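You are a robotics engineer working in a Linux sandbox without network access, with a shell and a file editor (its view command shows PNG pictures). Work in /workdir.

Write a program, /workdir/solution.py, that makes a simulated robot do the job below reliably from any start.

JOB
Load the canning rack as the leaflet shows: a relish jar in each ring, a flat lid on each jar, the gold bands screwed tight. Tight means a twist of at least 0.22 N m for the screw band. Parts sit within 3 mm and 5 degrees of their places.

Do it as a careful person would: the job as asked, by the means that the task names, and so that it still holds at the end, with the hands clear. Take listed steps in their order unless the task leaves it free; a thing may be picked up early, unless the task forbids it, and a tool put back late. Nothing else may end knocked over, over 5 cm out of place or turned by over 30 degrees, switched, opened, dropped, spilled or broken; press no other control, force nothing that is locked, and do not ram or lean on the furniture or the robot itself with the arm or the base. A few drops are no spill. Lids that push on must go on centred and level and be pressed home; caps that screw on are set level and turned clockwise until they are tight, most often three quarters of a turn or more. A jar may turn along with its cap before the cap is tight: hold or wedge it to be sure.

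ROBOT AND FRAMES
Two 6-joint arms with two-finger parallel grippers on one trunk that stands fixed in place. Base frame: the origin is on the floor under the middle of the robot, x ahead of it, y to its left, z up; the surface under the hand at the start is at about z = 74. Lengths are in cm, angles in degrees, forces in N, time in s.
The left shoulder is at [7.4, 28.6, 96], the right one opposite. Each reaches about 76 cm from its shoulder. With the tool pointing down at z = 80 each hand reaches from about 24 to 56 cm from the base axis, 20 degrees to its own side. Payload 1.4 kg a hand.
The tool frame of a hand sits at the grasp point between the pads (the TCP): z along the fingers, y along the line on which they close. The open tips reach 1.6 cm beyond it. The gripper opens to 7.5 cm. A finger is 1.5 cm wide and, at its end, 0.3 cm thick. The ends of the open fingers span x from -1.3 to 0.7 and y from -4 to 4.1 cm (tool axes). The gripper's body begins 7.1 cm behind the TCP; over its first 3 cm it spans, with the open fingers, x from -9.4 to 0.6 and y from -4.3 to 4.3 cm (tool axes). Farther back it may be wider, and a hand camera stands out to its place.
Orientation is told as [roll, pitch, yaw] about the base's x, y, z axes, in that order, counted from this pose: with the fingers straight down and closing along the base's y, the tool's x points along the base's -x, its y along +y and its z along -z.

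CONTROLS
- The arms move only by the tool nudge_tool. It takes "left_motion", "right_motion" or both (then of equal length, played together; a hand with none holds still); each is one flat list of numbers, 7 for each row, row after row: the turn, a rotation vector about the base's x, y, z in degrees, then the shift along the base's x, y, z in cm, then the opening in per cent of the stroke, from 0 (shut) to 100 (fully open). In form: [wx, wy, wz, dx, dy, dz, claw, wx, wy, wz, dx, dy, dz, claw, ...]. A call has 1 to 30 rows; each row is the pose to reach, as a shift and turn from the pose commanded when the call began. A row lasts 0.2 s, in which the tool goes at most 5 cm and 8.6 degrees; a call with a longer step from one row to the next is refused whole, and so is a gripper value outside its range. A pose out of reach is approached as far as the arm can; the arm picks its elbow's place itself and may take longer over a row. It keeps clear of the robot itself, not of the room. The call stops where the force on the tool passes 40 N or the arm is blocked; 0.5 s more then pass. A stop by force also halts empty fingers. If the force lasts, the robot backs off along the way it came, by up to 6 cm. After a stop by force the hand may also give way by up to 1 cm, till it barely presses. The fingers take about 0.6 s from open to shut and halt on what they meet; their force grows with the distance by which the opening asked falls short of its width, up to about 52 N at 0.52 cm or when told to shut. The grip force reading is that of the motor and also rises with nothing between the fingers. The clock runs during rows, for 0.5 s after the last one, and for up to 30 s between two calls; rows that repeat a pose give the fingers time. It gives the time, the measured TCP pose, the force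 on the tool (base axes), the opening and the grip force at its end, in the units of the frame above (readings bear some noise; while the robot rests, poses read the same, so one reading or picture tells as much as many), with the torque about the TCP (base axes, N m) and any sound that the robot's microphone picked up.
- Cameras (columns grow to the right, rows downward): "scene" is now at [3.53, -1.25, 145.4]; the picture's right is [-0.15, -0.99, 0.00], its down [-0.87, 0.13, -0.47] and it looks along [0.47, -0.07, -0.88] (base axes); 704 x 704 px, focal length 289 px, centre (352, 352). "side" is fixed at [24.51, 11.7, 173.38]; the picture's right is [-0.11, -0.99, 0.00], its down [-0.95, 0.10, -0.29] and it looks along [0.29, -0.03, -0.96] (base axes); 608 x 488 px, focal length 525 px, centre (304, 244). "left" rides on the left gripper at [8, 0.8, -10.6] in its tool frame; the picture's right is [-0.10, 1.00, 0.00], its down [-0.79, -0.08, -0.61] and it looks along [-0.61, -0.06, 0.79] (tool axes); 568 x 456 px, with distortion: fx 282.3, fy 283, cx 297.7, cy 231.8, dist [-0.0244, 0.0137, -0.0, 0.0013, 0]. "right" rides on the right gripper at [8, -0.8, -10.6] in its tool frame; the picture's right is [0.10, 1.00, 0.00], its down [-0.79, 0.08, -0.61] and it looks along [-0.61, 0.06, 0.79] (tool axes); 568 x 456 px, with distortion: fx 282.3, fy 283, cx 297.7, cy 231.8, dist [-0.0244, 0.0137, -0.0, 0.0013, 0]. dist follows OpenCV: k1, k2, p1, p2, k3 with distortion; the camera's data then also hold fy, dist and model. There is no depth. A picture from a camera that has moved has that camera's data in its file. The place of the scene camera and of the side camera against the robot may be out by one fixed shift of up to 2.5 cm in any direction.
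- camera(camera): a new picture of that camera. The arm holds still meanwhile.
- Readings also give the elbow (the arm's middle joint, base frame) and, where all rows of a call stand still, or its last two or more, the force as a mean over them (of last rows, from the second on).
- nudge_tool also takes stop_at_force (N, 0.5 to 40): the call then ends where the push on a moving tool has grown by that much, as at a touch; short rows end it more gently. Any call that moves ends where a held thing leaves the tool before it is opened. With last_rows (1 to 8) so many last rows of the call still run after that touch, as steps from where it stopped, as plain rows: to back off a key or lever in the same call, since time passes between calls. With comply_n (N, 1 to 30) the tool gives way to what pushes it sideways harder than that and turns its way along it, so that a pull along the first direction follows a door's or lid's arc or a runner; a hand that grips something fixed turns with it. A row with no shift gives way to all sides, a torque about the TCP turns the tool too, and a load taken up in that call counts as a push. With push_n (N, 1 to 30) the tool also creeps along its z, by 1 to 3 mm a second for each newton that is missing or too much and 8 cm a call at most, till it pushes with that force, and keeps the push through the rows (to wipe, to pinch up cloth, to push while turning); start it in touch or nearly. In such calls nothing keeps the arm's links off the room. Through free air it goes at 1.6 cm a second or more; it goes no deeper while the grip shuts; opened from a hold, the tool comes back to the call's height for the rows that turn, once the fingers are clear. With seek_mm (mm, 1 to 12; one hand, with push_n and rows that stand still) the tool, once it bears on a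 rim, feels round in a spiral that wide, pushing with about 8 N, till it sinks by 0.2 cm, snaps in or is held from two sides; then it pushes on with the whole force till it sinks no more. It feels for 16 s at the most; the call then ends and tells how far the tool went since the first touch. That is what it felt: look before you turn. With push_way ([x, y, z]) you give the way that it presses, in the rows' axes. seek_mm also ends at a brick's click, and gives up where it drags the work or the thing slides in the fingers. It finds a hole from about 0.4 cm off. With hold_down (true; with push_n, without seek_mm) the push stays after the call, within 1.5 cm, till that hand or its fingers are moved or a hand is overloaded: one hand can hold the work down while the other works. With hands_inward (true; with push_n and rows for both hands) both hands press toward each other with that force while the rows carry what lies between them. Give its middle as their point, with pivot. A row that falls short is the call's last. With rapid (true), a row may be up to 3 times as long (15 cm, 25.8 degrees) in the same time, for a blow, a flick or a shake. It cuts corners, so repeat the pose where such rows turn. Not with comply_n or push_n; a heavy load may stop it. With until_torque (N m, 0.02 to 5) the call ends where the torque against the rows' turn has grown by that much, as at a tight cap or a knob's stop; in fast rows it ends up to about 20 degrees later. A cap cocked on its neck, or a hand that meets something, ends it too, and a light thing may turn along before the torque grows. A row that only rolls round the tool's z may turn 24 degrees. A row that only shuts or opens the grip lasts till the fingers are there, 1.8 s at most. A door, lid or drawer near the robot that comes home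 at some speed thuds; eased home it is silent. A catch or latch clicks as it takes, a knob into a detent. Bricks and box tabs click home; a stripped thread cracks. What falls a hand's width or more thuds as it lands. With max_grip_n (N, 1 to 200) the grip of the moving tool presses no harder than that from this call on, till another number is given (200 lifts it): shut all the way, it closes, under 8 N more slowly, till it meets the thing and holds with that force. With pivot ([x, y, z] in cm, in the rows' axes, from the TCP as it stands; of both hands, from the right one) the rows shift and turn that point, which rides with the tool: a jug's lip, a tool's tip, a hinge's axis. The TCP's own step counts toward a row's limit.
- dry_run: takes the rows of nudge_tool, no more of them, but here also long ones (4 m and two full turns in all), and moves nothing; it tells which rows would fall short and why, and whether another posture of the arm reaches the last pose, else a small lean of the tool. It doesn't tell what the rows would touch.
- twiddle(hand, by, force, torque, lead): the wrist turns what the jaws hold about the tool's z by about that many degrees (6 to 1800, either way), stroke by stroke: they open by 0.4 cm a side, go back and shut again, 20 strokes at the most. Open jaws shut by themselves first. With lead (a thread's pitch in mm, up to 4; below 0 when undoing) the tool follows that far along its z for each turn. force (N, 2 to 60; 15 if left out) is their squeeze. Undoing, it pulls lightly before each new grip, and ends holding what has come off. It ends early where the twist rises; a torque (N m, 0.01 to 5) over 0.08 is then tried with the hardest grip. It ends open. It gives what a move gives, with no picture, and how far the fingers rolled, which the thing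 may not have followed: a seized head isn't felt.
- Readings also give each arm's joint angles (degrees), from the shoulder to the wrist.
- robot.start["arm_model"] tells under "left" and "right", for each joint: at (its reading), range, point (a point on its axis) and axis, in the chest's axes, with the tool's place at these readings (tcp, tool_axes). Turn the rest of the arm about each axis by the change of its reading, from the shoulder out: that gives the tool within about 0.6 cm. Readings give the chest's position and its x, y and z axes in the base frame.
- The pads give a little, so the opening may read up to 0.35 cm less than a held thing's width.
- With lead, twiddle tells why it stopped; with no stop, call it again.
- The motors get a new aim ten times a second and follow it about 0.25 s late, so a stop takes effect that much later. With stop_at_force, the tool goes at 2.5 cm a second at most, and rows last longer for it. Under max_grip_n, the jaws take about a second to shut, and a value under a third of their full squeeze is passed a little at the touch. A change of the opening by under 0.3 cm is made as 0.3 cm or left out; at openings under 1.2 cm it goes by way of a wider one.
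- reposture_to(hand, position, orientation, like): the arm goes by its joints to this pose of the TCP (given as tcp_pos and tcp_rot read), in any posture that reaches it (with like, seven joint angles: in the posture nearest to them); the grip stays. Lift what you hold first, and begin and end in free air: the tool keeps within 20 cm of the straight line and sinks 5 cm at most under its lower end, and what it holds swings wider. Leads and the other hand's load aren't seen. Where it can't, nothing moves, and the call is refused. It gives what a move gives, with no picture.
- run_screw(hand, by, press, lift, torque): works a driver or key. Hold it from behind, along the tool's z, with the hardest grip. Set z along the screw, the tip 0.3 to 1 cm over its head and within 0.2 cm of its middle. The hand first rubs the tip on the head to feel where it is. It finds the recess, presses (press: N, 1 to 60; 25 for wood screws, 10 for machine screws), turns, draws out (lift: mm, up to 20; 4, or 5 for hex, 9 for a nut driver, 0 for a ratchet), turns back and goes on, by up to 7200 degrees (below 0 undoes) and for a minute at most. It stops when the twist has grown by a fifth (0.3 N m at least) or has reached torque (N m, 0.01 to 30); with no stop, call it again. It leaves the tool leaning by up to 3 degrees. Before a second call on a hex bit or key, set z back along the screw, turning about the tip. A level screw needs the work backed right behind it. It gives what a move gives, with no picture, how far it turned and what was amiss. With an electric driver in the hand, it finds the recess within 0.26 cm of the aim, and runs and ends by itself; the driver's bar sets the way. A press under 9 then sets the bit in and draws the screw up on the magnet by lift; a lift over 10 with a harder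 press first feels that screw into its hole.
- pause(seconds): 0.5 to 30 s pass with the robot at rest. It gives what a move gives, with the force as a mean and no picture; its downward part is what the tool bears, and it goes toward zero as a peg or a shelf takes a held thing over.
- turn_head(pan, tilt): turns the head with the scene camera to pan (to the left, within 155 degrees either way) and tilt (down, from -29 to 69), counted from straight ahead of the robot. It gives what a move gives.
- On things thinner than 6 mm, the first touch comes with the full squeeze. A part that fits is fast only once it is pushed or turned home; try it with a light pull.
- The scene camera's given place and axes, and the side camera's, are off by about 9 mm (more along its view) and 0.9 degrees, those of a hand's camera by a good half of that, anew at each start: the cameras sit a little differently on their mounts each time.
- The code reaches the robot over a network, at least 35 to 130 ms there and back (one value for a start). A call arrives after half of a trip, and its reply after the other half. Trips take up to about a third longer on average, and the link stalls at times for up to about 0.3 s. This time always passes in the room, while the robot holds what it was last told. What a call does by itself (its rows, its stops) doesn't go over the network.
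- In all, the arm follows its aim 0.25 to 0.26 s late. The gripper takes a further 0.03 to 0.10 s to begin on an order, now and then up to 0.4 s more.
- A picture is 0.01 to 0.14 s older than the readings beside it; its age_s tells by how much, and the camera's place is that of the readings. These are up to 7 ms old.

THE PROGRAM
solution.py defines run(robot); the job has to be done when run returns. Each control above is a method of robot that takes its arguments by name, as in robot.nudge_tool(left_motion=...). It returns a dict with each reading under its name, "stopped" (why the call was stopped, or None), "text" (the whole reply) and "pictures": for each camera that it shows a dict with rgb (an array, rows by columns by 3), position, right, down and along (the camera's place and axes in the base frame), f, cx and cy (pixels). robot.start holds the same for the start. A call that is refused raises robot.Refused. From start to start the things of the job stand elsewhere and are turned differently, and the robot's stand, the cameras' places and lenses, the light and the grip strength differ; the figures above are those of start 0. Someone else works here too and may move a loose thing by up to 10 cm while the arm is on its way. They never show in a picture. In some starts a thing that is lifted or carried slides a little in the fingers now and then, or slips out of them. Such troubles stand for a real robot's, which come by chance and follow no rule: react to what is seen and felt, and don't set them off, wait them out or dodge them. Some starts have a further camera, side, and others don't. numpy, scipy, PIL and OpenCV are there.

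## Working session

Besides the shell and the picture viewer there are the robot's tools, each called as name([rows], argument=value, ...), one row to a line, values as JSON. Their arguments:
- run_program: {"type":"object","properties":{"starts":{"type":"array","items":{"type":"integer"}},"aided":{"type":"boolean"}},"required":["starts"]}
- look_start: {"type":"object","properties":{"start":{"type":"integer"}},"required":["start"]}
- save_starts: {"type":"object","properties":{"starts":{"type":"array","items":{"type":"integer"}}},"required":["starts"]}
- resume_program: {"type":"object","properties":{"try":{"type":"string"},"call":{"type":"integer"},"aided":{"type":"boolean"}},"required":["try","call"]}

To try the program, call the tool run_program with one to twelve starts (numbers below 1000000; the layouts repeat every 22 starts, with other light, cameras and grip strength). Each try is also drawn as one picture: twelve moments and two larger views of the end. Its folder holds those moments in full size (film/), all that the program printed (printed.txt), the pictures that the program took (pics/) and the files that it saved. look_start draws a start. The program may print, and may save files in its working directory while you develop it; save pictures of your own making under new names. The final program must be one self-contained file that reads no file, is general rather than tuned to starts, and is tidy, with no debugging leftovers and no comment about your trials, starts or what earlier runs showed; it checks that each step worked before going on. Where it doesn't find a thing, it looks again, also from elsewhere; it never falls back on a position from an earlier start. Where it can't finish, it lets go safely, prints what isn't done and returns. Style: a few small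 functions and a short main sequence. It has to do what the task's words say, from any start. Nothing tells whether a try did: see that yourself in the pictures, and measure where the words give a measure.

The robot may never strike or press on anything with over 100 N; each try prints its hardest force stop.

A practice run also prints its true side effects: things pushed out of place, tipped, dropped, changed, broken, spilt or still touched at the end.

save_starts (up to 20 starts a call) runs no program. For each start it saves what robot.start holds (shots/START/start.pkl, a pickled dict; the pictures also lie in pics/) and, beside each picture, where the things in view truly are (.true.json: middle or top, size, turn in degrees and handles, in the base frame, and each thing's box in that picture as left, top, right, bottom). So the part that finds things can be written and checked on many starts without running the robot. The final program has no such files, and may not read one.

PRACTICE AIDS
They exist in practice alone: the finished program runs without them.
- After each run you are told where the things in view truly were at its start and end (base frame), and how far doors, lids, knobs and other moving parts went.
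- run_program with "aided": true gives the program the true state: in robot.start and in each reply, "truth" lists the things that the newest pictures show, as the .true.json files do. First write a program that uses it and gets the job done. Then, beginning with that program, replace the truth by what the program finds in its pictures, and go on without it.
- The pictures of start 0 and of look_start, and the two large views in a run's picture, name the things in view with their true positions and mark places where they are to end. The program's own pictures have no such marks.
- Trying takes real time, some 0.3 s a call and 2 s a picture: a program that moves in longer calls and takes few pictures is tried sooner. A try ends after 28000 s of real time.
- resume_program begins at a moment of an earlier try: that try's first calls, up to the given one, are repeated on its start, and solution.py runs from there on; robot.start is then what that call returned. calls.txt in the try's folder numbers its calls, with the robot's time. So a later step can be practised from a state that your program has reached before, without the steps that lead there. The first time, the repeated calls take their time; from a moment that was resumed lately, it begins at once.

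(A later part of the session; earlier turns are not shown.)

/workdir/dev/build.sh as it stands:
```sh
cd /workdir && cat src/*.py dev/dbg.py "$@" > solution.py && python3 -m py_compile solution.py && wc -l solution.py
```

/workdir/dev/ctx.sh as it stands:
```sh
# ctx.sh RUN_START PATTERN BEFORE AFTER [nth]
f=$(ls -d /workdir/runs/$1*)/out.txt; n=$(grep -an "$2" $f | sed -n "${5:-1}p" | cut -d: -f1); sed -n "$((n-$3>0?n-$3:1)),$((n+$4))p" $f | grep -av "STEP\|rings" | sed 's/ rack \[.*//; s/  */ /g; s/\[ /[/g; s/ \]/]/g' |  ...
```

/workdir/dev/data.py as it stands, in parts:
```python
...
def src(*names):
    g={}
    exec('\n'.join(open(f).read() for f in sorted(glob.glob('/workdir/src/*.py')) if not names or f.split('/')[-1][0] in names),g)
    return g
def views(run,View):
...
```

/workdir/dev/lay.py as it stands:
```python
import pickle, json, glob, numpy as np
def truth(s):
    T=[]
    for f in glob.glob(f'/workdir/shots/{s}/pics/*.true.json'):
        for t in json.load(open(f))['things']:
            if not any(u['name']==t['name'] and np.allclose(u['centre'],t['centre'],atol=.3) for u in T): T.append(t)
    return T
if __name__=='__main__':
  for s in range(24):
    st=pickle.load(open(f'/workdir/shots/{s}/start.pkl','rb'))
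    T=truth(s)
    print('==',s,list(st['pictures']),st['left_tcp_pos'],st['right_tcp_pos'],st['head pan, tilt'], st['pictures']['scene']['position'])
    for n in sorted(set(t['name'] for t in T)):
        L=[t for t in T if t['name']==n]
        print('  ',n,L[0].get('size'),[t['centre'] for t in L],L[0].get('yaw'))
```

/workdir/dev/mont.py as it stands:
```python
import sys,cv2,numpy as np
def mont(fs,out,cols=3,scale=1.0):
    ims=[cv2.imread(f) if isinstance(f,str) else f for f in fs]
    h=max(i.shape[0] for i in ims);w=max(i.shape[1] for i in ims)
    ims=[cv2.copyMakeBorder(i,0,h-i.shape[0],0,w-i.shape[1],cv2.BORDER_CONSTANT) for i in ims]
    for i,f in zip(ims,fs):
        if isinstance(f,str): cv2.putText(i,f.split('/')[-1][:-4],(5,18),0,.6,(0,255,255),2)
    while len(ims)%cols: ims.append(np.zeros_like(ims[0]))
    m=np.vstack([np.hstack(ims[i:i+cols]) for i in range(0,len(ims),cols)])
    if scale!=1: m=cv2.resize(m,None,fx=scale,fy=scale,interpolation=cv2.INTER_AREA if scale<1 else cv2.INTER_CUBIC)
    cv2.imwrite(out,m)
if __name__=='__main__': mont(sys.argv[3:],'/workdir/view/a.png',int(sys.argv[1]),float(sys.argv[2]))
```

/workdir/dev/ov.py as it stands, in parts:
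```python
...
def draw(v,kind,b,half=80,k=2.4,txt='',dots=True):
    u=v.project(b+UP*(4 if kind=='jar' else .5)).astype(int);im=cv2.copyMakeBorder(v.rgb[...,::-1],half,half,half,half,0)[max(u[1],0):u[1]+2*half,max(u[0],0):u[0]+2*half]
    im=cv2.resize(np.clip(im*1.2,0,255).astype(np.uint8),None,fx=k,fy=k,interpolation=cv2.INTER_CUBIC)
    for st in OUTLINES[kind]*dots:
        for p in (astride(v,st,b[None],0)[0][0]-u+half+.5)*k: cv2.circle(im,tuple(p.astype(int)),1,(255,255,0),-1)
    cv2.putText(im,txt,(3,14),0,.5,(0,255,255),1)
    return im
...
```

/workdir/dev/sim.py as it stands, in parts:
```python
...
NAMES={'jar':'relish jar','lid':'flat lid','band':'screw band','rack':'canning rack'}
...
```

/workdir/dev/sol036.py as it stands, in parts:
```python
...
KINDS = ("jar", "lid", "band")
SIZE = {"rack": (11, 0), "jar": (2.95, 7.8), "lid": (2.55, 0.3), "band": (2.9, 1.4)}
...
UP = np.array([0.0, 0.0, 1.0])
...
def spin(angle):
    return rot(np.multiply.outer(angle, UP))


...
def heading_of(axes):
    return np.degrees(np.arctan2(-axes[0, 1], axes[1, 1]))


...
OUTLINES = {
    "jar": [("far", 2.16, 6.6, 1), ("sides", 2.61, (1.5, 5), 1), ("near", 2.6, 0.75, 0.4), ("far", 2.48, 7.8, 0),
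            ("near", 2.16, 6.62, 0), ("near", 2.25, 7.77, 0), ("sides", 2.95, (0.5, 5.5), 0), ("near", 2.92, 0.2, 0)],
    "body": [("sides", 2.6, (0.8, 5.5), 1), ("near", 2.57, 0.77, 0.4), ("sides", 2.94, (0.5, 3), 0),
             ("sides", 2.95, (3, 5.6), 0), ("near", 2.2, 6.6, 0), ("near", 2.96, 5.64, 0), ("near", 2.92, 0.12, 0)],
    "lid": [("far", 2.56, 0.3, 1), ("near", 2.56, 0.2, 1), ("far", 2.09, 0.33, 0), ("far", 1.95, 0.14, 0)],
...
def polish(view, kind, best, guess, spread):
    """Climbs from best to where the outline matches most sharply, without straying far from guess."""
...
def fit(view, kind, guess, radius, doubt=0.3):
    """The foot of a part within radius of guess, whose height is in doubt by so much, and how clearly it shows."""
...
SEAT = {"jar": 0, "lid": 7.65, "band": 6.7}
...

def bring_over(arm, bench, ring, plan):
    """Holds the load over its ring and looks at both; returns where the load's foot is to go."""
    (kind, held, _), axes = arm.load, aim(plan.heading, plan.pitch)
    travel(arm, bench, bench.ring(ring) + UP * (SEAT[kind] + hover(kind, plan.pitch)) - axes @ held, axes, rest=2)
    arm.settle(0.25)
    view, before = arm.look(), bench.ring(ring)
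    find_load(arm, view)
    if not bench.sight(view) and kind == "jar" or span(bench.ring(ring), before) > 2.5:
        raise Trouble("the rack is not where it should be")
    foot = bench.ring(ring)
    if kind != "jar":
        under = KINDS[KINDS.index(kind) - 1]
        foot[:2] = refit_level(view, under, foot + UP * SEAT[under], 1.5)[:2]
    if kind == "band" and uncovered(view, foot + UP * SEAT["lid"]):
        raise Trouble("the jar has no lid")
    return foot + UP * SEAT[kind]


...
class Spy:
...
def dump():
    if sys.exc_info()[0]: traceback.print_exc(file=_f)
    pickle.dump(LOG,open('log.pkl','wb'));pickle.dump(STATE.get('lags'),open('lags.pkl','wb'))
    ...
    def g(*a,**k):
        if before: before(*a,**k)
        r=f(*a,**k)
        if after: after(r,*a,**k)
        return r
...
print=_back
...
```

```bash
cd /workdir; grep -an "NEXT band" runs/036_start44/out.txt | head -3; sh dev/ctx.sh 036_start44 "NEXT band" 0 22 1;  sh dev/ctx.sh 036_start54 "NEXT band" 0 16 2; cat dev/ov.py dev/data.py dev/resume.py
```

```text
158:255 NEXT band [ 47.86 -18.62  74.  ] r p35 h15 c0.8 ring 3
231:339 NEXT band [ 42.88 -33.47  74.  ] r p40 h-5 c1.0 ring 3
275:413 NEXT band [ 54.65 -32.04  74.  ] r p40 h-2 c1.0 ring 0
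255 NEXT band [47.86 -18.62 74.] r p35 h15 c0.8 ring 3
258 note#58 b(48,-19)0.8 b(55,-32)1.0 [0, 0, 4]
258 plan r p35 h15 c0.8 -> r p35 h70 c6.2
260 fit#59 band moved [-0.05 0.04 -0.07] s0.86 err [-0.25 -0.76 -0.07] t0
263 shut w5.72 trim[0.17 0.04 -0.01]
266 sight#60 True err [0.29 -0.08 -0.47] -0.7
266 fit#60 lid moved [0.37 0. 0.14] s0.67 err [0.46 -0.25 -0.33] t0
266 relish 0.03
266 over: held [0.81 -0.02 1.6] target-ring [0.37 0. 6.7]
266 line_up lag-0.25
268 fit#61 band moved [0. 0.05 -0.01] s0.77 err [0.34 -0.48 -0.16] t1
268 fit#61 body moved [-0.11 0.1 0.03] s0.45 err [0.35 -0.15 -0.44] t0
268 lined jar [0.17 0.09 0.] y-136 t0 lid [0. 0. -0.] y-84 t0 band [0.1 0.5 1.4] y-171 t1
269 feel lag0.98 jar [0.17 0.09 0.] y-136 t0 lid [0.1 0.1 -0.] y-85 t0 band [0.2 0.6 1.2] y-171 t0
270 felt lag1.07 jar [0.17 0.09 0.] y-136 t0 lid [0.1 0.1 -0.] y-86 t1 band [0.3 0.8 1.3] y-171 t1
271 lag [0.3 0.3 1.44] band {'speed': 2, 'rest': 2}
271 line_up lag1.44
274 fit#62 band moved [0.01 -0.02 -0.01] s0.78 err [0.39 -0.52 -0.13] t1
274 fit#62 body moved [0.31 -0.06 -0.] s0.44 err [0.67 -0.2 -0.47] t0
276 fit#63 band moved [-0.01 -0.02 -0.01] s0.78 err [0.5 -0.7 -0.12] t1
276 fit#63 body moved [0.09 -0.17 0.] s0.45 err [0.76 -0.37 -0.47] t0
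279 fit#64 band moved [-0. 0.02 -0.01] s0.78 err [0.52 -0.74 -0.11] t1
279 fit#64 body moved [0.01 0.02 -0.02] s0.44 err [0.77 -0.36 -0.49] t0
392 NEXT band [40.37 -14.89 73.99] l p35 h-53 c0.8 ring 3
396 note#71 b(33,-21)0.3 b(40,-15)0.1 [0, 0, 3]
396 plan l p35 h-53 c0.8 -> l p35 h20 c5.8
398 fit#72 band moved [0.17 0.17 0.09] s0.93 err [0.04 0.11 0.09] t0
401 shut w5.69 trim[0.1 -0.05 0.]
405 sight#73 False err [-0.37 0.5 -0.27] -0.4
405 fit#73 lid moved [0.9 -0.2 0.08] s0.68 err [0.19 0.29 -0.2] t0
405 relish 0.04
405 over: held [0.73 0.01 1.69] target-ring [0.9 -0.2 6.7]
405 line_up lag-0.02
408 fit#74 band moved [-0. -0.01 0.01] s0.78 err [0.09 0.19 0.01] t0
408 fit#74 body moved [-0.08 -0.07 0.07] s0.43 err [0.21 0.23 -0.2] t0
412 fit#75 band moved [-0. 0. 0.01] s0.77 err [-0.01 0.09 0.] t0
412 fit#75 body moved [0.06 -0.12 0.04] s0.46 err [0.27 0.1 -0.23] t0
412 lined jar [0.28 -0.02 0.] y-173 t0 lid [0.1 0. -0.] y-51 t0 band [0.3 0.2 1.5] y-166 t0
413 feel lag0.89 jar [0.28 -0.02 0.] y-173 t0 lid [0.1 0. -0.] y-51 t0 band [0.5 0.1 1.3] y-166 t1
414 felt lag0.93 jar [0.28 -0.02 0.] y-173 t0 lid [0. -0.1 -0.] y-50 t0 band [0.7 -0.1 1.3] y-166 t1
from data import *
globals().update(src())
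def draw(v,kind,b,half=80,k=2.4,txt='',dots=True):
    u=v.project(b+UP*(4 if kind=='jar' else .5)).astype(int);im=cv2.copyMakeBorder(v.rgb[...,::-1],half,half,half,half,0)[max(u[1],0):u[1]+2*half,max(u[0],0):u[0]+2*half]
    im=cv2.resize(np.clip(im*1.2,0,255).astype(np.uint8),None,fx=k,fy=k,interpolation=cv2.INTER_CUBIC)
    for st in OUTLINES[kind]*dots:
        for p in (astride(v,st,b[None],0)[0][0]-u+half+.5)*k: cv2.circle(im,tuple(p.astype(int)),1,(255,255,0),-1)
    cv2.putText(im,txt,(3,14),0,.5,(0,255,255),1)
    return im
if __name__=='__main__':
    ims=[];full=False
    for a in sys.argv[1:]:
        if a=='full': full=True
        elif '_' in a: L=views(a,View)
        else:
            l=L[int(a)];v=l['view']
            if full or not l['fits']:
                im=np.clip(v.rgb[...,::-1]*1.1,0,255).astype(np.uint8);im=cv2.resize(im,None,fx=.8*568/im.shape[1],fy=.8*568/im.shape[1],interpolation=cv2.INTER_AREA);cv2.putText(im,f"{a} {l['tag']}",(3,14),0,.5,(0,255,255),1);ims.append(im)
            else:
                for f in l['fits']: ims.append(draw(v,f[0],f[4],txt=f"{a} {l['tag']} {f[5]:.2f}"))
    mont(ims,'/workdir/view/a.png',4)
import sys,pickle,glob,cv2,numpy as np
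sys.path.insert(0,'/workdir/dev')
from mont import mont
from lay import truth
np.set_printoptions(precision=2,suppress=True,linewidth=200)
def src(*names):
    g={}
    exec('\n'.join(open(f).read() for f in sorted(glob.glob('/workdir/src/*.py')) if not names or f.split('/')[-1][0] in names),g)
    return g
def views(run,View):
    out=[]
    for l in pickle.load(open(f'/workdir/runs/{run}/log.pkl','rb')):
        if 'view' in l:
            v=View.__new__(View);v.__dict__.update(l['view'])
            if not isinstance(v.rgb,np.ndarray): v.rgb=cv2.imdecode(np.frombuffer(v.rgb,np.uint8),1)
            v.rgb=v.rgb.astype(np.float32);l=dict(l,view=v);out.append(l)
    return out
# usage: resume.py RUN:CALL [RUN:CALL ...] [extra.py ...]
import sys,pickle,base64,zlib,subprocess
S=[]
for a in sys.argv[1:]:
    if ':' in a:
        run,call=a.split(':');s=pickle.load(open(f'/workdir/runs/{run}/states.pkl','rb'));print(list(s));S.append((int(call),pickle.loads(s[int(call)])))
open('/tmp/res.py','w').write(f"""
import base64,zlib
def prepare(head,arms):
    S=pickle.loads(zlib.decompress(base64.b64decode({base64.b64encode(zlib.compress(pickle.dumps(S)))!r})))
    call,(head.error,A,B)=min(S,key=lambda s:sum(np.linalg.norm(a.read[0]-d['read'][0]) for a,d in zip(arms,s[1][1])))
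    for a,d in zip(arms,A): a.__dict__.update(d)
    b=Bench.__new__(Bench);b.__dict__.update(B);CLOCK[1]=call;STATE.update(bench=b,head=head,arms=arms,call=call)
    if 'experiment' in globals(): experiment(head,arms,b)
    return b
"""+''.join(open(f).read() for f in sys.argv[1:] if ':' not in f))
subprocess.run('sh /workdir/dev/build.sh /tmp/res.py',shell=True)
```

```bash
cd /workdir/dev; cat > t54.py <<'E'
from data import *
globals().update(src())
import sim
def tr(l,kind,p):
    T=[t for t in l['truth'] if t['name']==sim.NAMES[kind]];t=min(T,key=lambda t:np.linalg.norm(np.array(t['centre'])-UP*SIZE[kind][1]/2-p));return np.array(t['centre'])-UP*SIZE[kind][1]/2,t['tilt']
rows=[]
for run in sys.argv[1:]:
    run=run.split('/')[-1]
    L=views(run,View)
    for i,l in enumerate(L):
        if l['tag']=='bring_over' and l['load'][0]!='jar' and i+1<len(L) and L[i+1]['tag']=='line_up':
            kind=l['load'][0];under=KINDS[KINDS.index(kind)-1];v=l['view'];g=l['fits'][-1];n=L[i+1];w=n['view']
            if len(n['fits'])<2: continue
            zu=fit(v,under,g[4],.4,.3)[0][2]-SEAT[under]; zb=fit(v,'body',g[4]-UP*SEAT[under],.4,.3)[0][2]
            lf=fit(v,kind,l['fits'][-2][4],.3,.3)[0][2]-l['fits'][-2][4][2]
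            ld,bd=n['fits'][0],n['fits'][1];h=heading_of(w.tool[1]);pitch=np.degrees(np.arccos(-w.tool[1][2,2]))
            tl,t1=tr(n,kind,ld[4]);tb,t2=tr(n,'jar',bd[4])
            if t1>3: continue
            rel=lambda a,b:spin(-h)@((a-tl)-(b-tb))
            P=lambda k,f,z:np.r_[fit(w,k,np.r_[f[4][:2],z],.5,.06)[0][:2],z]
            a0=np.r_[ld[4][:2],ld[1][2]];b0=np.r_[bd[4][:2],bd[1][2]]
            af=fit(w,kind,ld[4],.4,.3)[0];bf=fit(w,'body',bd[4],.5,.3)[0];bm=fit(w,'body',np.r_[bd[4][:2],zu/2+b0[2]/2],.5,.15)[0]
            R=[rel(a0,b0),rel(a0,P('body',bd,zu)),rel(a0,bf),rel(af,bf),rel(a0,P('body',bd,a0[2]-tl[2]+tb[2])),rel(a0,bm),rel(af,P('body',bd,zu)),rel(af,b0)]
            rows.append((kind,pitch,n['arm'],np.array(R)))
pickle.dump(rows,open(f'/tmp/t54_{run}.pkl','wb'))
E
ls -d ../runs/036_start4* | xargs python3 t54.py & ls -d ../runs/036_start5* | xargs python3 t54.py; wait
python3 - <<'E'
import pickle,glob,numpy as np
np.set_printoptions(precision=2,suppress=True,linewidth=200)
rows=sum([pickle.load(open(f,'rb')) for f in glob.glob('/tmp/t54_036*')],[])
for kind in('lid','band'):
  for lo,hi in((0,27),(27,50)):
    R=np.array([r[3] for r in rows if r[0]==kind and lo<=r[1]<hi]);print(kind,lo,len(R))
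    for n,x in zip('asis under bodyfree bothfree oracle mix loadfree+under loadfree'.split(),R.transpose(1,0,2)): print(f'  {n:15}',x.mean(0),x.std(0),abs(x[:,0]).max().round(2))
for arm in('left','right'): print(arm,np.array([r[3][0] for r in rows if r[2]==arm]).mean(0))
E
```

```text
lid 0 35
  asis            [-0.06 -0.01 -0.02] [0.17 0.05 0.15] 0.92
  under           [-0.07 -0.01  0.03] [0.17 0.05 0.15] 0.96
  bodyfree        [-0.05 -0.   -0.03] [0.18 0.05 0.17] 0.98
  bothfree        [-0.04  0.   -0.03] [0.07 0.04 0.09] 0.19
  oracle          [-0.08 -0.    0.  ] [0.21 0.05 0.  ] 1.21
  mix             [-0.06 -0.01 -0.01] [0.17 0.05 0.15] 0.96
  loadfree+under  [-0.06 -0.    0.03] [0.07 0.04 0.07] 0.2
  loadfree        [-0.04 -0.   -0.02] [0.08 0.04 0.07] 0.19
lid 27 12
  asis            [-0.04 -0.04  0.06] [0.09 0.04 0.13] 0.18
  under           [-0.03 -0.05  0.07] [0.06 0.04 0.07] 0.14
  bodyfree        [ 0.   -0.04  0.  ] [0.05 0.04 0.07] 0.1
  bothfree        [ 0.01 -0.04  0.  ] [0.07 0.04 0.05] 0.11
  oracle          [ 0.01 -0.04  0.  ] [0.06 0.04 0.  ] 0.12
  mix             [-0.01 -0.04  0.01] [0.05 0.04 0.06] 0.1
  loadfree+under  [-0.03 -0.04  0.07] [0.09 0.04 0.05] 0.18
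  loadfree        [-0.03 -0.04  0.07] [0.11 0.04 0.13] 0.18
band 0 18
  asis            [-0.03  0.   -0.03] [0.05 0.06 0.08] 0.12
  under           [-0.06  0.    0.03] [0.06 0.06 0.09] 0.14
  bodyfree        [-0.04  0.   -0.01] [0.06 0.06 0.11] 0.15
  bothfree        [-0.04  0.   -0.01] [0.07 0.06 0.11] 0.14
  oracle          [-0.05  0.    0.  ] [0.05 0.06 0.  ] 0.15
  mix             [-0.04  0.    0.  ] [0.05 0.06 0.08] 0.13
  loadfree+under  [-0.05  0.    0.03] [0.06 0.06 0.09] 0.14
  loadfree        [-0.03  0.   -0.04] [0.05 0.06 0.09] 0.11
band 27 23
  asis            [0.02 0.02 0.04] [0.23 0.07 0.12] 0.65
  under           [0.06 0.02 0.01] [0.2  0.06 0.06] 0.66
  bodyfree        [ 0.08  0.02 -0.03] [0.2  0.06 0.07] 0.65
  bothfree        [ 0.08  0.02 -0.03] [0.2  0.06 0.07] 0.64
  oracle          [0.06 0.02 0.  ] [0.2  0.06 0.  ] 0.66
  mix             [ 0.07  0.02 -0.02] [0.2  0.06 0.04] 0.66
  loadfree+under  [0.06 0.02 0.01] [0.2  0.06 0.07] 0.65
  loadfree        [0.02 0.02 0.04] [0.23 0.07 0.12] 0.64
left [-0.05 -0.    0.02]
right [-0.   -0.   -0.01]
```

```bash
cd /workdir/dev; python3 - <<'E'
import pickle,glob,numpy as np
np.set_printoptions(precision=2,suppress=True,linewidth=200)
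rows=sum([pickle.load(open(f,'rb')) for f in sorted(glob.glob('/tmp/t54_036*'))],[])
for r in rows:
    if r[0]=='band' and r[1]>=27: print(round(r[1]),r[2],r[3][0],r[3][3],r[3][4])
E
python3 ov.py 036_start44 61 62; python3 - <<'E'
from data import *
globals().update(src())
from ov import draw
L=views('036_start44',View);ims=[]
for i in(61,):
    l=L[i]
    for f in l['fits']: ims.append(draw(l['view'],f[0],f[4]+(0 if f[0]=='band' else 0),half=130,k=2.2,txt=f[0]))
mont(ims,'/workdir/view/a.png',2)
E
```

```text
35 right [-0.31 -0.1   0.33] [ 0.11  0.06 -0.09] [0.07 0.05 0.  ]
40 right [0.28 0.09 0.01] [ 0.3   0.09 -0.06] [0.28 0.09 0.  ]
40 right [ 0.3  -0.03  0.02] [ 0.33 -0.03 -0.06] [ 0.31 -0.03  0.  ]
40 left [ 0.13 -0.    0.07] [ 0.18 -0.01 -0.04] [ 0.17 -0.    0.  ]
30 right [ 0.01 -0.01 -0.08] [ 0.01 -0.01 -0.06] [-0.02 -0.01  0.  ]
30 left [-0.08 -0.04 -0.04] [-0.1  -0.04 -0.02] [-0.1  -0.04  0.  ]
35 left [-0.35  0.14  0.27] [-0.07  0.07  0.01] [-0.05  0.07  0.  ]
30 right [-0.07 -0.04 -0.01] [-0.09 -0.03  0.02] [-0.08 -0.04  0.  ]
40 right [ 0.15  0.01 -0.09] [ 0.18  0.01 -0.12] [0.07 0.   0.  ]
30 right [ 0.03 -0.   -0.09] [-0.01 -0.   -0.02] [-0.02 -0.01  0.  ]
40 left [ 0.33 -0.04 -0.05] [ 0.3  -0.04 -0.  ] [ 0.3  -0.04  0.  ]
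40 left [0.13 0.   0.16] [ 0.24 -0.02  0.  ] [ 0.24 -0.02  0.  ]
40 left [0.03 0.01 0.02] [0.04 0.01 0.02] [0.05 0.01 0.  ]
45 right [ 0.09 -0.05  0.03] [ 0.09 -0.04 -0.  ] [ 0.1  -0.05  0.  ]
35 right [ 0.21  0.06 -0.07] [ 0.19  0.05 -0.05] [0.17 0.05 0.  ]
30 right [ 0.03 -0.01  0.  ] [ 0.09 -0.   -0.13] [ 0.03 -0.01  0.  ]
45 left [0.31 0.01 0.  ] [ 0.36  0.01 -0.11] [0.31 0.01 0.  ]
40 right [-0.18  0.11  0.26] [ 0.06  0.06 -0.  ] [0.07 0.06 0.  ]
35 left [-0.13  0.    0.26] [ 0.06 -0.04  0.  ] [ 0.06 -0.04  0.  ]
35 left [-0.    0.   -0.02] [ 0.01 -0.   -0.07] [-0.02  0.01  0.  ]
40 left [ 0.18 -0.01  0.03] [ 0.21 -0.   -0.01] [ 0.19 -0.01  0.  ]
40 left [-0.65  0.25  0.02] [-0.64  0.25  0.24] [-0.66  0.25  0.  ]
30 right [-0.08  0.04 -0.05] [-0.07  0.04 -0.07] [-0.1   0.04  0.  ]
```

View /workdir/view/a.png

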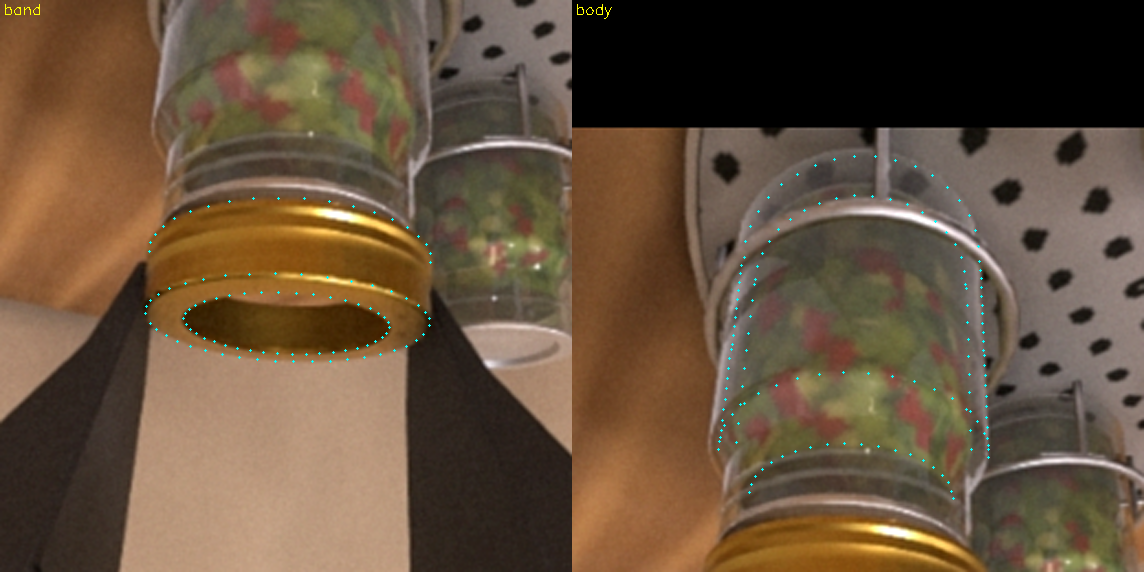

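```bash
cd /workdir/dev; cat > t55.py <<'E'
from data import *
globals().update(src())
from ov import draw
import sim
def tr(l,kind,p):
    T=[t for t in l['truth'] if t['name']==sim.NAMES[kind]];t=min(T,key=lambda t:np.linalg.norm(np.array(t['centre'])-UP*SIZE[kind][1]/2-p));return np.array(t['centre'])-UP*SIZE[kind][1]/2,t['tilt']
ims=[]
for run in ('036_start44','036_start53','036_start51'):
    L=views(run,View)
    for i,l in enumerate(L):
        if l['tag']=='line_up' and l['load'][0]=='band' and L[i-1]['tag']=='bring_over' and len(l['fits'])>1:
            w=l['view'];pitch=np.degrees(np.arccos(-w.tool[1][2,2]));h=heading_of(w.tool[1])
            if pitch<38: continue
            ld,bd=l['fits'];tl,t1=tr(l,'band',ld[4]);tb,_=tr(l,'jar',bd[4]);e=spin(-h)@((ld[4]-tl)-(bd[4]-tb));print(run,i,round(pitch),e,t1,ld[5],bd[5])
            for k,f in(('band',ld),('body',bd)):
                ray=f[4]+UP*(1 if k=='band' else 5)-w.point;ray/=np.linalg.norm(ray)
                print('  ',k,np.array([polish(w,k,f[4]+ray*d,f[4]+ray*d,[.05,.05,.05])[1] for d in np.arange(-.6,.61,.1)]))
            if e[0]>.25 and len(ims)<4: ims+=[draw(w,'band',ld[4],half=90,k=3.2),draw(w,'body',bd[4]+0,half=170,k=1.69)]
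mont(ims,'/workdir/view/a.png',2)
E
python3 t55.py
```

```text
036_start44 80 40 [ 0.28  0.09 -0.03] 1 0.7334031173601656 0.5010178410672816
   band [0.51 0.57 0.64 0.69 0.71 0.73 0.73 0.73 0.72 0.7  0.69 0.7  0.69]
   body [0.31 0.34 0.39 0.42 0.47 0.5  0.51 0.48 0.44 0.43 0.41 0.38 0.34]
036_start44 88 40 [ 0.3  -0.03 -0.03] 0 0.7929984158501245 0.461846574672788
   band [0.62 0.68 0.72 0.76 0.78 0.79 0.79 0.79 0.79 0.77 0.75 0.73 0.71]
   body [0.31 0.33 0.36 0.39 0.43 0.46 0.47 0.44 0.39 0.33 0.3  0.28 0.27]
036_start53 67 45 [ 0.31  0.01 -0.06] 1 0.6675088780622513 0.4892986227390762
   band [0.53 0.58 0.61 0.63 0.65 0.66 0.67 0.66 0.65 0.64 0.63 0.63 0.64]
   body [0.33 0.34 0.35 0.42 0.47 0.5  0.5  0.48 0.43 0.43 0.41 0.38 0.34]
036_start51 70 40 [ 0.33 -0.04 -0.04] 1 0.797679670718486 0.25373399265382096
   band [0.57 0.64 0.69 0.74 0.77 0.8  0.8  0.79 0.77 0.76 0.75 0.73 0.72]
   body [0.15 0.17 0.17 0.19 0.22 0.24 0.26 0.25 0.25 0.23 0.21 0.2  0.19]
036_start51 87 40 [0.13 0.   0.11] 1 0.7712974880169859 0.4484953484506443
   band [0.63 0.67 0.7  0.73 0.75 0.76 0.77 0.77 0.75 0.73 0.7  0.68 0.67]
   body [0.32 0.33 0.39 0.43 0.46 0.46 0.46 0.43 0.39 0.36 0.33 0.28 0.27]
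```

View /workdir/view/a.png

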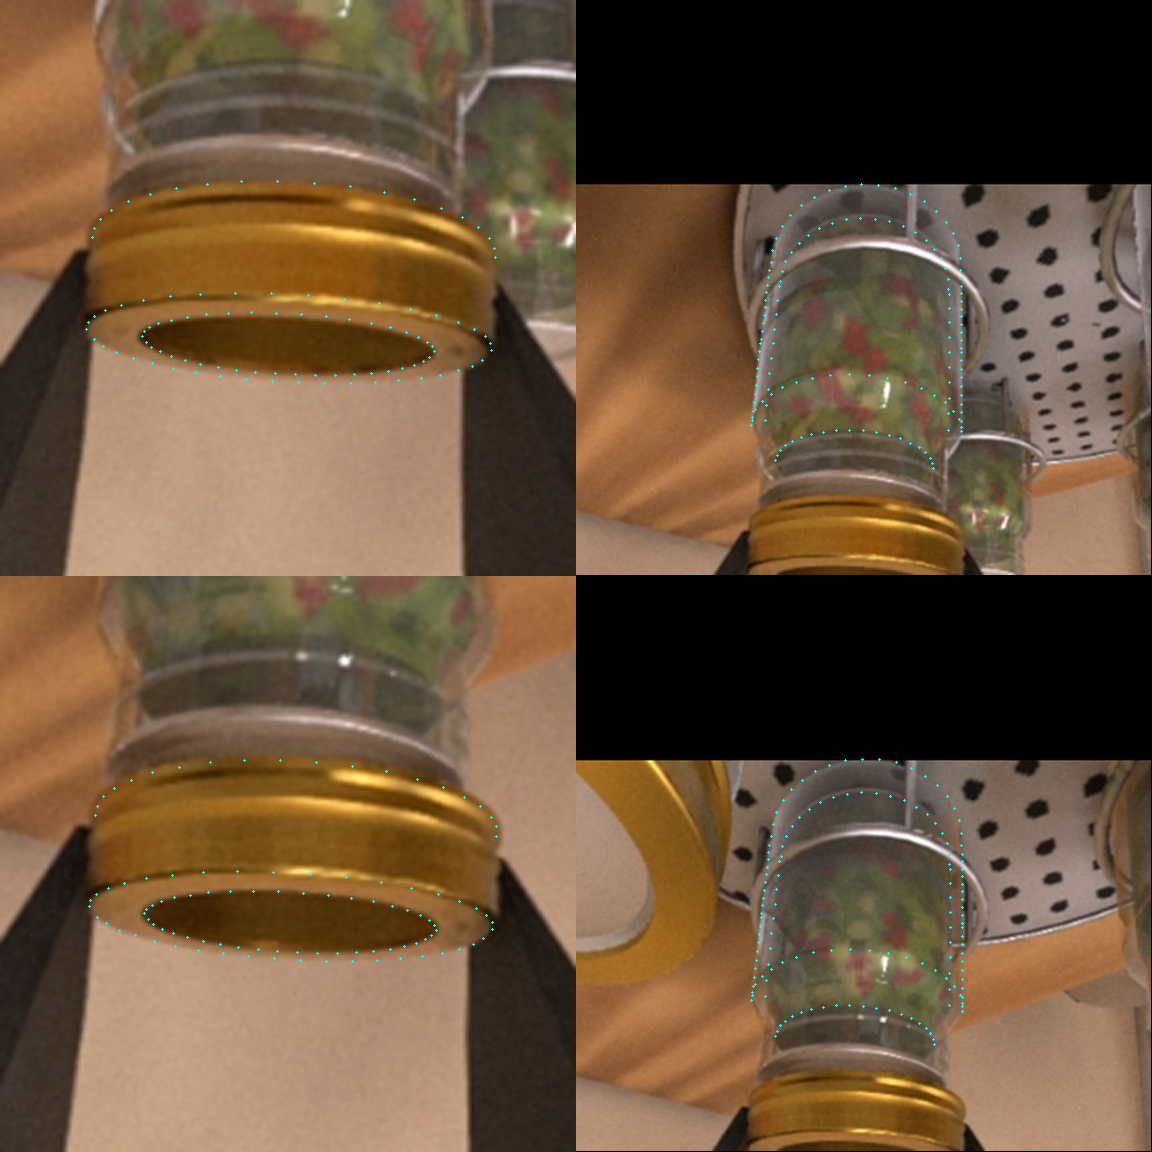

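```bash
cd /workdir/dev; cat > t56.py <<'E'
from data import *
G=src();globals().update(G)
import sim,os
def tr(l,kind,p):
    T=[t for t in l['truth'] if t['name']==sim.NAMES[kind]];t=min(T,key=lambda t:np.linalg.norm(np.array(t['centre'])-UP*SIZE[kind][1]/2-p));return np.array(t['centre'])-UP*SIZE[kind][1]/2,t['tilt']
C=[]
for run in sorted(glob.glob('/workdir/runs/036_start*')):
    L=views(run.split('/')[-1],View);n=0
    for i,l in enumerate(L):
        n=0 if l['tag']=='bring_over' else n+1
        if l['tag']=='line_up' and l['load'][0]=='band' and n in(1,3) and len(l['fits'])>1:
            w=l['view'];pitch=np.degrees(np.arccos(-w.tool[1][2,2]));h=heading_of(w.tool[1])
            ld,bd=l['fits'];tl,t1=tr(l,'band',ld[4]);tb,t2=tr(l,'jar',bd[4])
            if t1<3 and t2<2 and bd[5]>.35: w.edges;del w.rgb,w.logs;w.__dict__.pop('marks',0);C.append((w,pitch,h,ld[4],tl,bd[4],tb))
del L
B=[polish(w,'body',b,b,[.5,.5,.3])[0] for w,p,h,l,tl,b,tb in C]
base=list(OUTLINES['band']);P=np.array([c[1] for c in C])
def ev(name,o):
    OUTLINES['band']=o;E=[]
    for (w,p,h,l,tl,b,tb),b in zip(C,B):
        f=polish(w,'band',polish(w,'band',l,l,[.5,.5,.3])[0],l,[.5,.5,.3])[0];E.append(spin(-h)@((f-tl)-(b-tb)))
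    E=np.array(E);print(f'{name:20}',*[f'{m.sum()} {E[m].mean(0)[[0,2]]} {E[m].std(0)[[0,2]]} |' for m in(P<27,(P>27)&(P<37),P>37)],flush=True)
ev('base',base)
for r in(2.84,2.88,2.92): ev(f'sides{r}',base+[('sides',r,(.05,.5),0)])
for r in(2.06,2.1): ev(f'hole{r}',base+[('sides',r,(1.36,1.4),0)])
ev('no near top',base[:4])
ev('no far',base[1:])
ev('no near bottom',base[:1]+base[2:])
ev('no hole',base[:2]+base[4:])
E
python3 t56.py
```

```text
base                 26 [-0.04 -0.02] [0.07 0.11] | 15 [ 0.04 -0.04] [0.1  0.04] | 13 [ 0.19 -0.03] [0.11 0.04] |
sides2.84            26 [-0.08  0.02] [0.09 0.11] | 15 [-0.   -0.02] [0.12 0.04] | 13 [ 0.17 -0.02] [0.11 0.04] |
sides2.88            26 [-0.09  0.02] [0.07 0.11] | 15 [ 0.01 -0.03] [0.11 0.04] | 13 [ 0.16 -0.02] [0.12 0.05] |
sides2.92            26 [-0.05 -0.01] [0.05 0.11] | 15 [ 0.05 -0.05] [0.08 0.04] | 13 [ 0.2  -0.03] [0.12 0.05] |
hole2.06             26 [-0.09  0.04] [0.06 0.12] | 15 [-0.05 -0.01] [0.07 0.04] | 13 [ 0.08 -0.  ] [0.1  0.05] |
hole2.1              26 [-0.04 -0.01] [0.07 0.11] | 15 [ 0.04 -0.04] [0.07 0.04] | 13 [ 0.17 -0.03] [0.09 0.04] |
no near top          26 [-0.03 -0.02] [0.06 0.12] | 15 [ 0.05 -0.04] [0.1  0.04] | 13 [ 0.15 -0.02] [0.09 0.04] |
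no far               26 [-0.05  0.  ] [0.08 0.12] | 15 [ 0.02 -0.03] [0.1  0.04] | 13 [ 0.14 -0.01] [0.1  0.05] |
no near bottom       26 [-0.08  0.01] [0.08 0.12] | 15 [ 0.03 -0.04] [0.16 0.04] | 13 [ 0.43 -0.07] [0.24 0.06] |
no hole              26 [ 0.03 -0.08] [0.06 0.1 ] | 15 [ 0.04 -0.05] [0.13 0.09] | 13 [ 0.22 -0.09] [0.08 0.04] |
```

```bash
cd /workdir; sh dev/ctx.sh 036_start52 "TROUBLE" 7 2 1; echo; sh dev/ctx.sh 036_start54 "TROUBLE" 9 5 3; echo; for s in 45 52 53 54 55; do echo == $s; sed -n '/CENTRE/,$p' runs/036_start$s/out.txt | grep -a "CENTRE\|centred\|TROUBLE\|body moved" | sed 's/ y[-0-9]* t.*//; s/ s0.*//; s/  */ /g; s/fit#[0-9]* body moved//' | cut -d' ' -f2- | tr '\n' ';' | cut -c1-900; echo; done
```

```text
329 fit#61 band moved [0.42 -0.07 -0.02] s0.90 err [0.13 0.11 -0.12] t0
329 SEATED jar [0.02 0.26 0.] y-55 t0 lid [0.1 0. -0.] y65 t0 band [0. 0. 0.] y158 t0
329 NEXT band [58.85 -9.3 74.] l p45 h-7 c4.1 ring 0
333 note#62 b(59,-9)0.2 [0, 0, 2]
333 plan l p49 h-7 c6.4 -> None
334 lag [0.51 -0.54 1.73] None {'speed': 18, 'rest': 2}
335 TROUBLE something holds the left hand back @ ['work', 'load_next', 'pick_up', 'settle']
342 sight#63 True err [-0.25 0.11 -0.04] 0.6

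846 swing 12 miss [0.19 0.11 -0.03] [1.07 1.44 3.06] tw0.92 jar [0.35 0.05 0.1] y-20 t2 lid [0. 0. 0.1] y56 t2 band [0.1 -0.1 0.1] y-8 t2
849 shut w5.62 trim[-0.24 -1.76 0.4]
850 swing 12 miss [0.09 0.26 0.07] [1.37 1.4 2.86] tw0.86 jar [0.25 0.05 0.1] y-20 t2 lid [0.1 0. -0.] y55 t2 band [0.1 0. 0.1] y-9 t2
853 lag [0.28 1.63 -0.32] None {'speed': 18}
856 TIGHT jar [0.25 0.15 0.] y-19 t0 lid [0. 0. -0.] y56 t0 band [0. 0. 0.] y-7 t0
856 SLIDE r p20 h366 c-84.9 180 [46.75 4.8 74.78] 96 -> [54. 3.5 74.78] 36
859 sight#125 True err [-0.22 0.08 -0.07] -0.2
865 shut w0.32 trim[0.01 -0.11 -0.03]
868 TROUBLE something holds the right hand back @ ['work', 'slide_rack', 'settle']
869 lag [0.23 1.68 -0.48] None {}
874 lag [0.26 1.82 -0.37] None {'speed': 18, 'rest': 3}
875 sight#126 True err [-0.23 0.02 -0.06] 0.0
875 RECOVERED [4, 4, 4, 4]

== 45
CENTRE 1 jar [0.11 0.14 0. ]; [ 0.17 0.04 -0.01]; [0.11 0.06 0.02]; [ 0.07 0.05 -0.01]; [-0.06 -0.07 -0. ];centred jar [-0.19 -0.06 0. ];CENTRE 2 jar [ 0.26 -0.09 0. ]; [0.28 0.06 0.01]; [0.19 0.11 0.03]; [-0.07 0.08 -0.02]; [-0.03 0.02 0.05];centred jar [-0.04 0.01 0. ];

== 52
CENTRE 0 jar [-0.23 0.16 0. ]; [ 0.53 -0.01 0.03]; [ 0.58 -0.1 0.02]; [ 0.65 -0.15 0. ];TROUBLE something holds the left hand back @ ['work', 'centre_jars', 'centre_jar', 'settle'];CENTRE 0 jar [-0.13 0.16 0. ]; [-0.1 0.14 -0.01]; [-0.05 0.13 0.02]; [0.03 0.07 0. ];centred jar [-0.13 0.16 0. ];CENTRE 2 jar [0.33 0.14 0. ]; [ 0.18 -0.06 0.02]; [ 0.18 -0.08 0.01]; [-0.15 0.11 -0.04]; [-0.04 0.01 0.03];centred jar [-0.07 0.04 0. ];CENTRE 1 jar [-0.16 0.07 0. ]; [-0.21 -0.06 -0.02]; [-0.19 -0.05 -0.01]; [-0.09 -0.1 -0.02]; [-0.04 -0.09 -0.02];centred jar [-0.06 -0.03 0. ];

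== 53
CENTRE 0 jar [-0.25 -0.05 0. ]; [ 0.23 -0.52 0. ]; [-0.08 0.17 -0.02]; [-0.1 0.17 0.02]; [-0.09 0.19 0.01];centred jar [-0.15 0.15 0. ];CENTRE 1 jar [-0.15 0.15 0. ]; [-0.15 0.08 0. ]; [-0.11 0.06 0.02]; [-0.01 0.01 0.01];centred jar [-0.05 0.05 0. ];CENTRE 2 jar [0.25 0.15 0. ]; [ 0.25 0.12 -0.01]; [ 0.19 0.16 -0.03]; [ 0.15 0.12 -0.01]; [-0.01 0.1 0.01];centred jar [-0.05 -0.05 0. ];CENTRE 3 jar [-0.15 -0.15 0. ]; [-0.01 -0.1 0.03]; [ 0.02 -0.08 0.01]; [ 0.05 -0.04 0.02];centred jar [-0.05 -0.05 0. ];CENTRE 0 jar [-0.15 0.15 0. ]; [-0.02 0.2 0.01]; [-0.02 0.21 0.01]; [0.05 0.15 0.02]; [0.02 0.07 0.02];centred jar [-0.05 0.05 0. ];

== 54
CENTRE 0 jar [-0.31 -0.02 0. ]; [-0.07 0.2 -0. ]; [-0.02 0.14 -0. ]; [ 0.02 0.08 -0. ]; [ 0.02 0.08 -0.02];centred jar [-0.11 0.18 0. ];CENTRE 1 jar [ 0.02 -0.21 0. ]; [ 0.03 -0.14 0.02]; [ 0.01 -0.11 -0.02]; [-0.08 -0.03 -0.02]; [-0.1 -0.03 -0.02];centred jar [-0.08 -0.01 0. ];CENTRE 3 jar [-0.02 0.31 0. ];centred jar [0.08 0.21 0. ];CENTRE 3 jar [0.08 0.21 0. ];centred jar [0.08 0.21 0. ];CENTRE 2 jar [ 0.21 -0.08 0. ]; [ 0.16 0.15 -0. ]; [ 0.04 -0.01 0. ];centred jar [ 0.01 -0.08 0. ];CENTRE 3 jar [0.08 0.21 0. ];centred jar [0.08 0.21 0. ];

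== 55
CENTRE 0 jar [-0.26 0.01 0. ]; [-0.13 0.03 -0.01]; [-0.07 -0.01 -0.02];centred jar [-0.16 0.11 0. ];CENTRE 2 jar [0.16 0.19 0. ]; [0.08 0.18 0.01]; [0.12 0.18 0.03]; [0.22 0.08 0.01]; [0.22 0.06 0.01];centred jar [ 0.06 -0.01 0. ];CENTRE 3 jar [-0.09 0.26 0. ]; [-0.18 -0.02 0. ]; [ 0.18 -0.16 0.02]; [-0.12 -0.03 -0.02]; [-0.07 -0.06 -0.01];centred jar [-0.09 -0.04 0. ];
```

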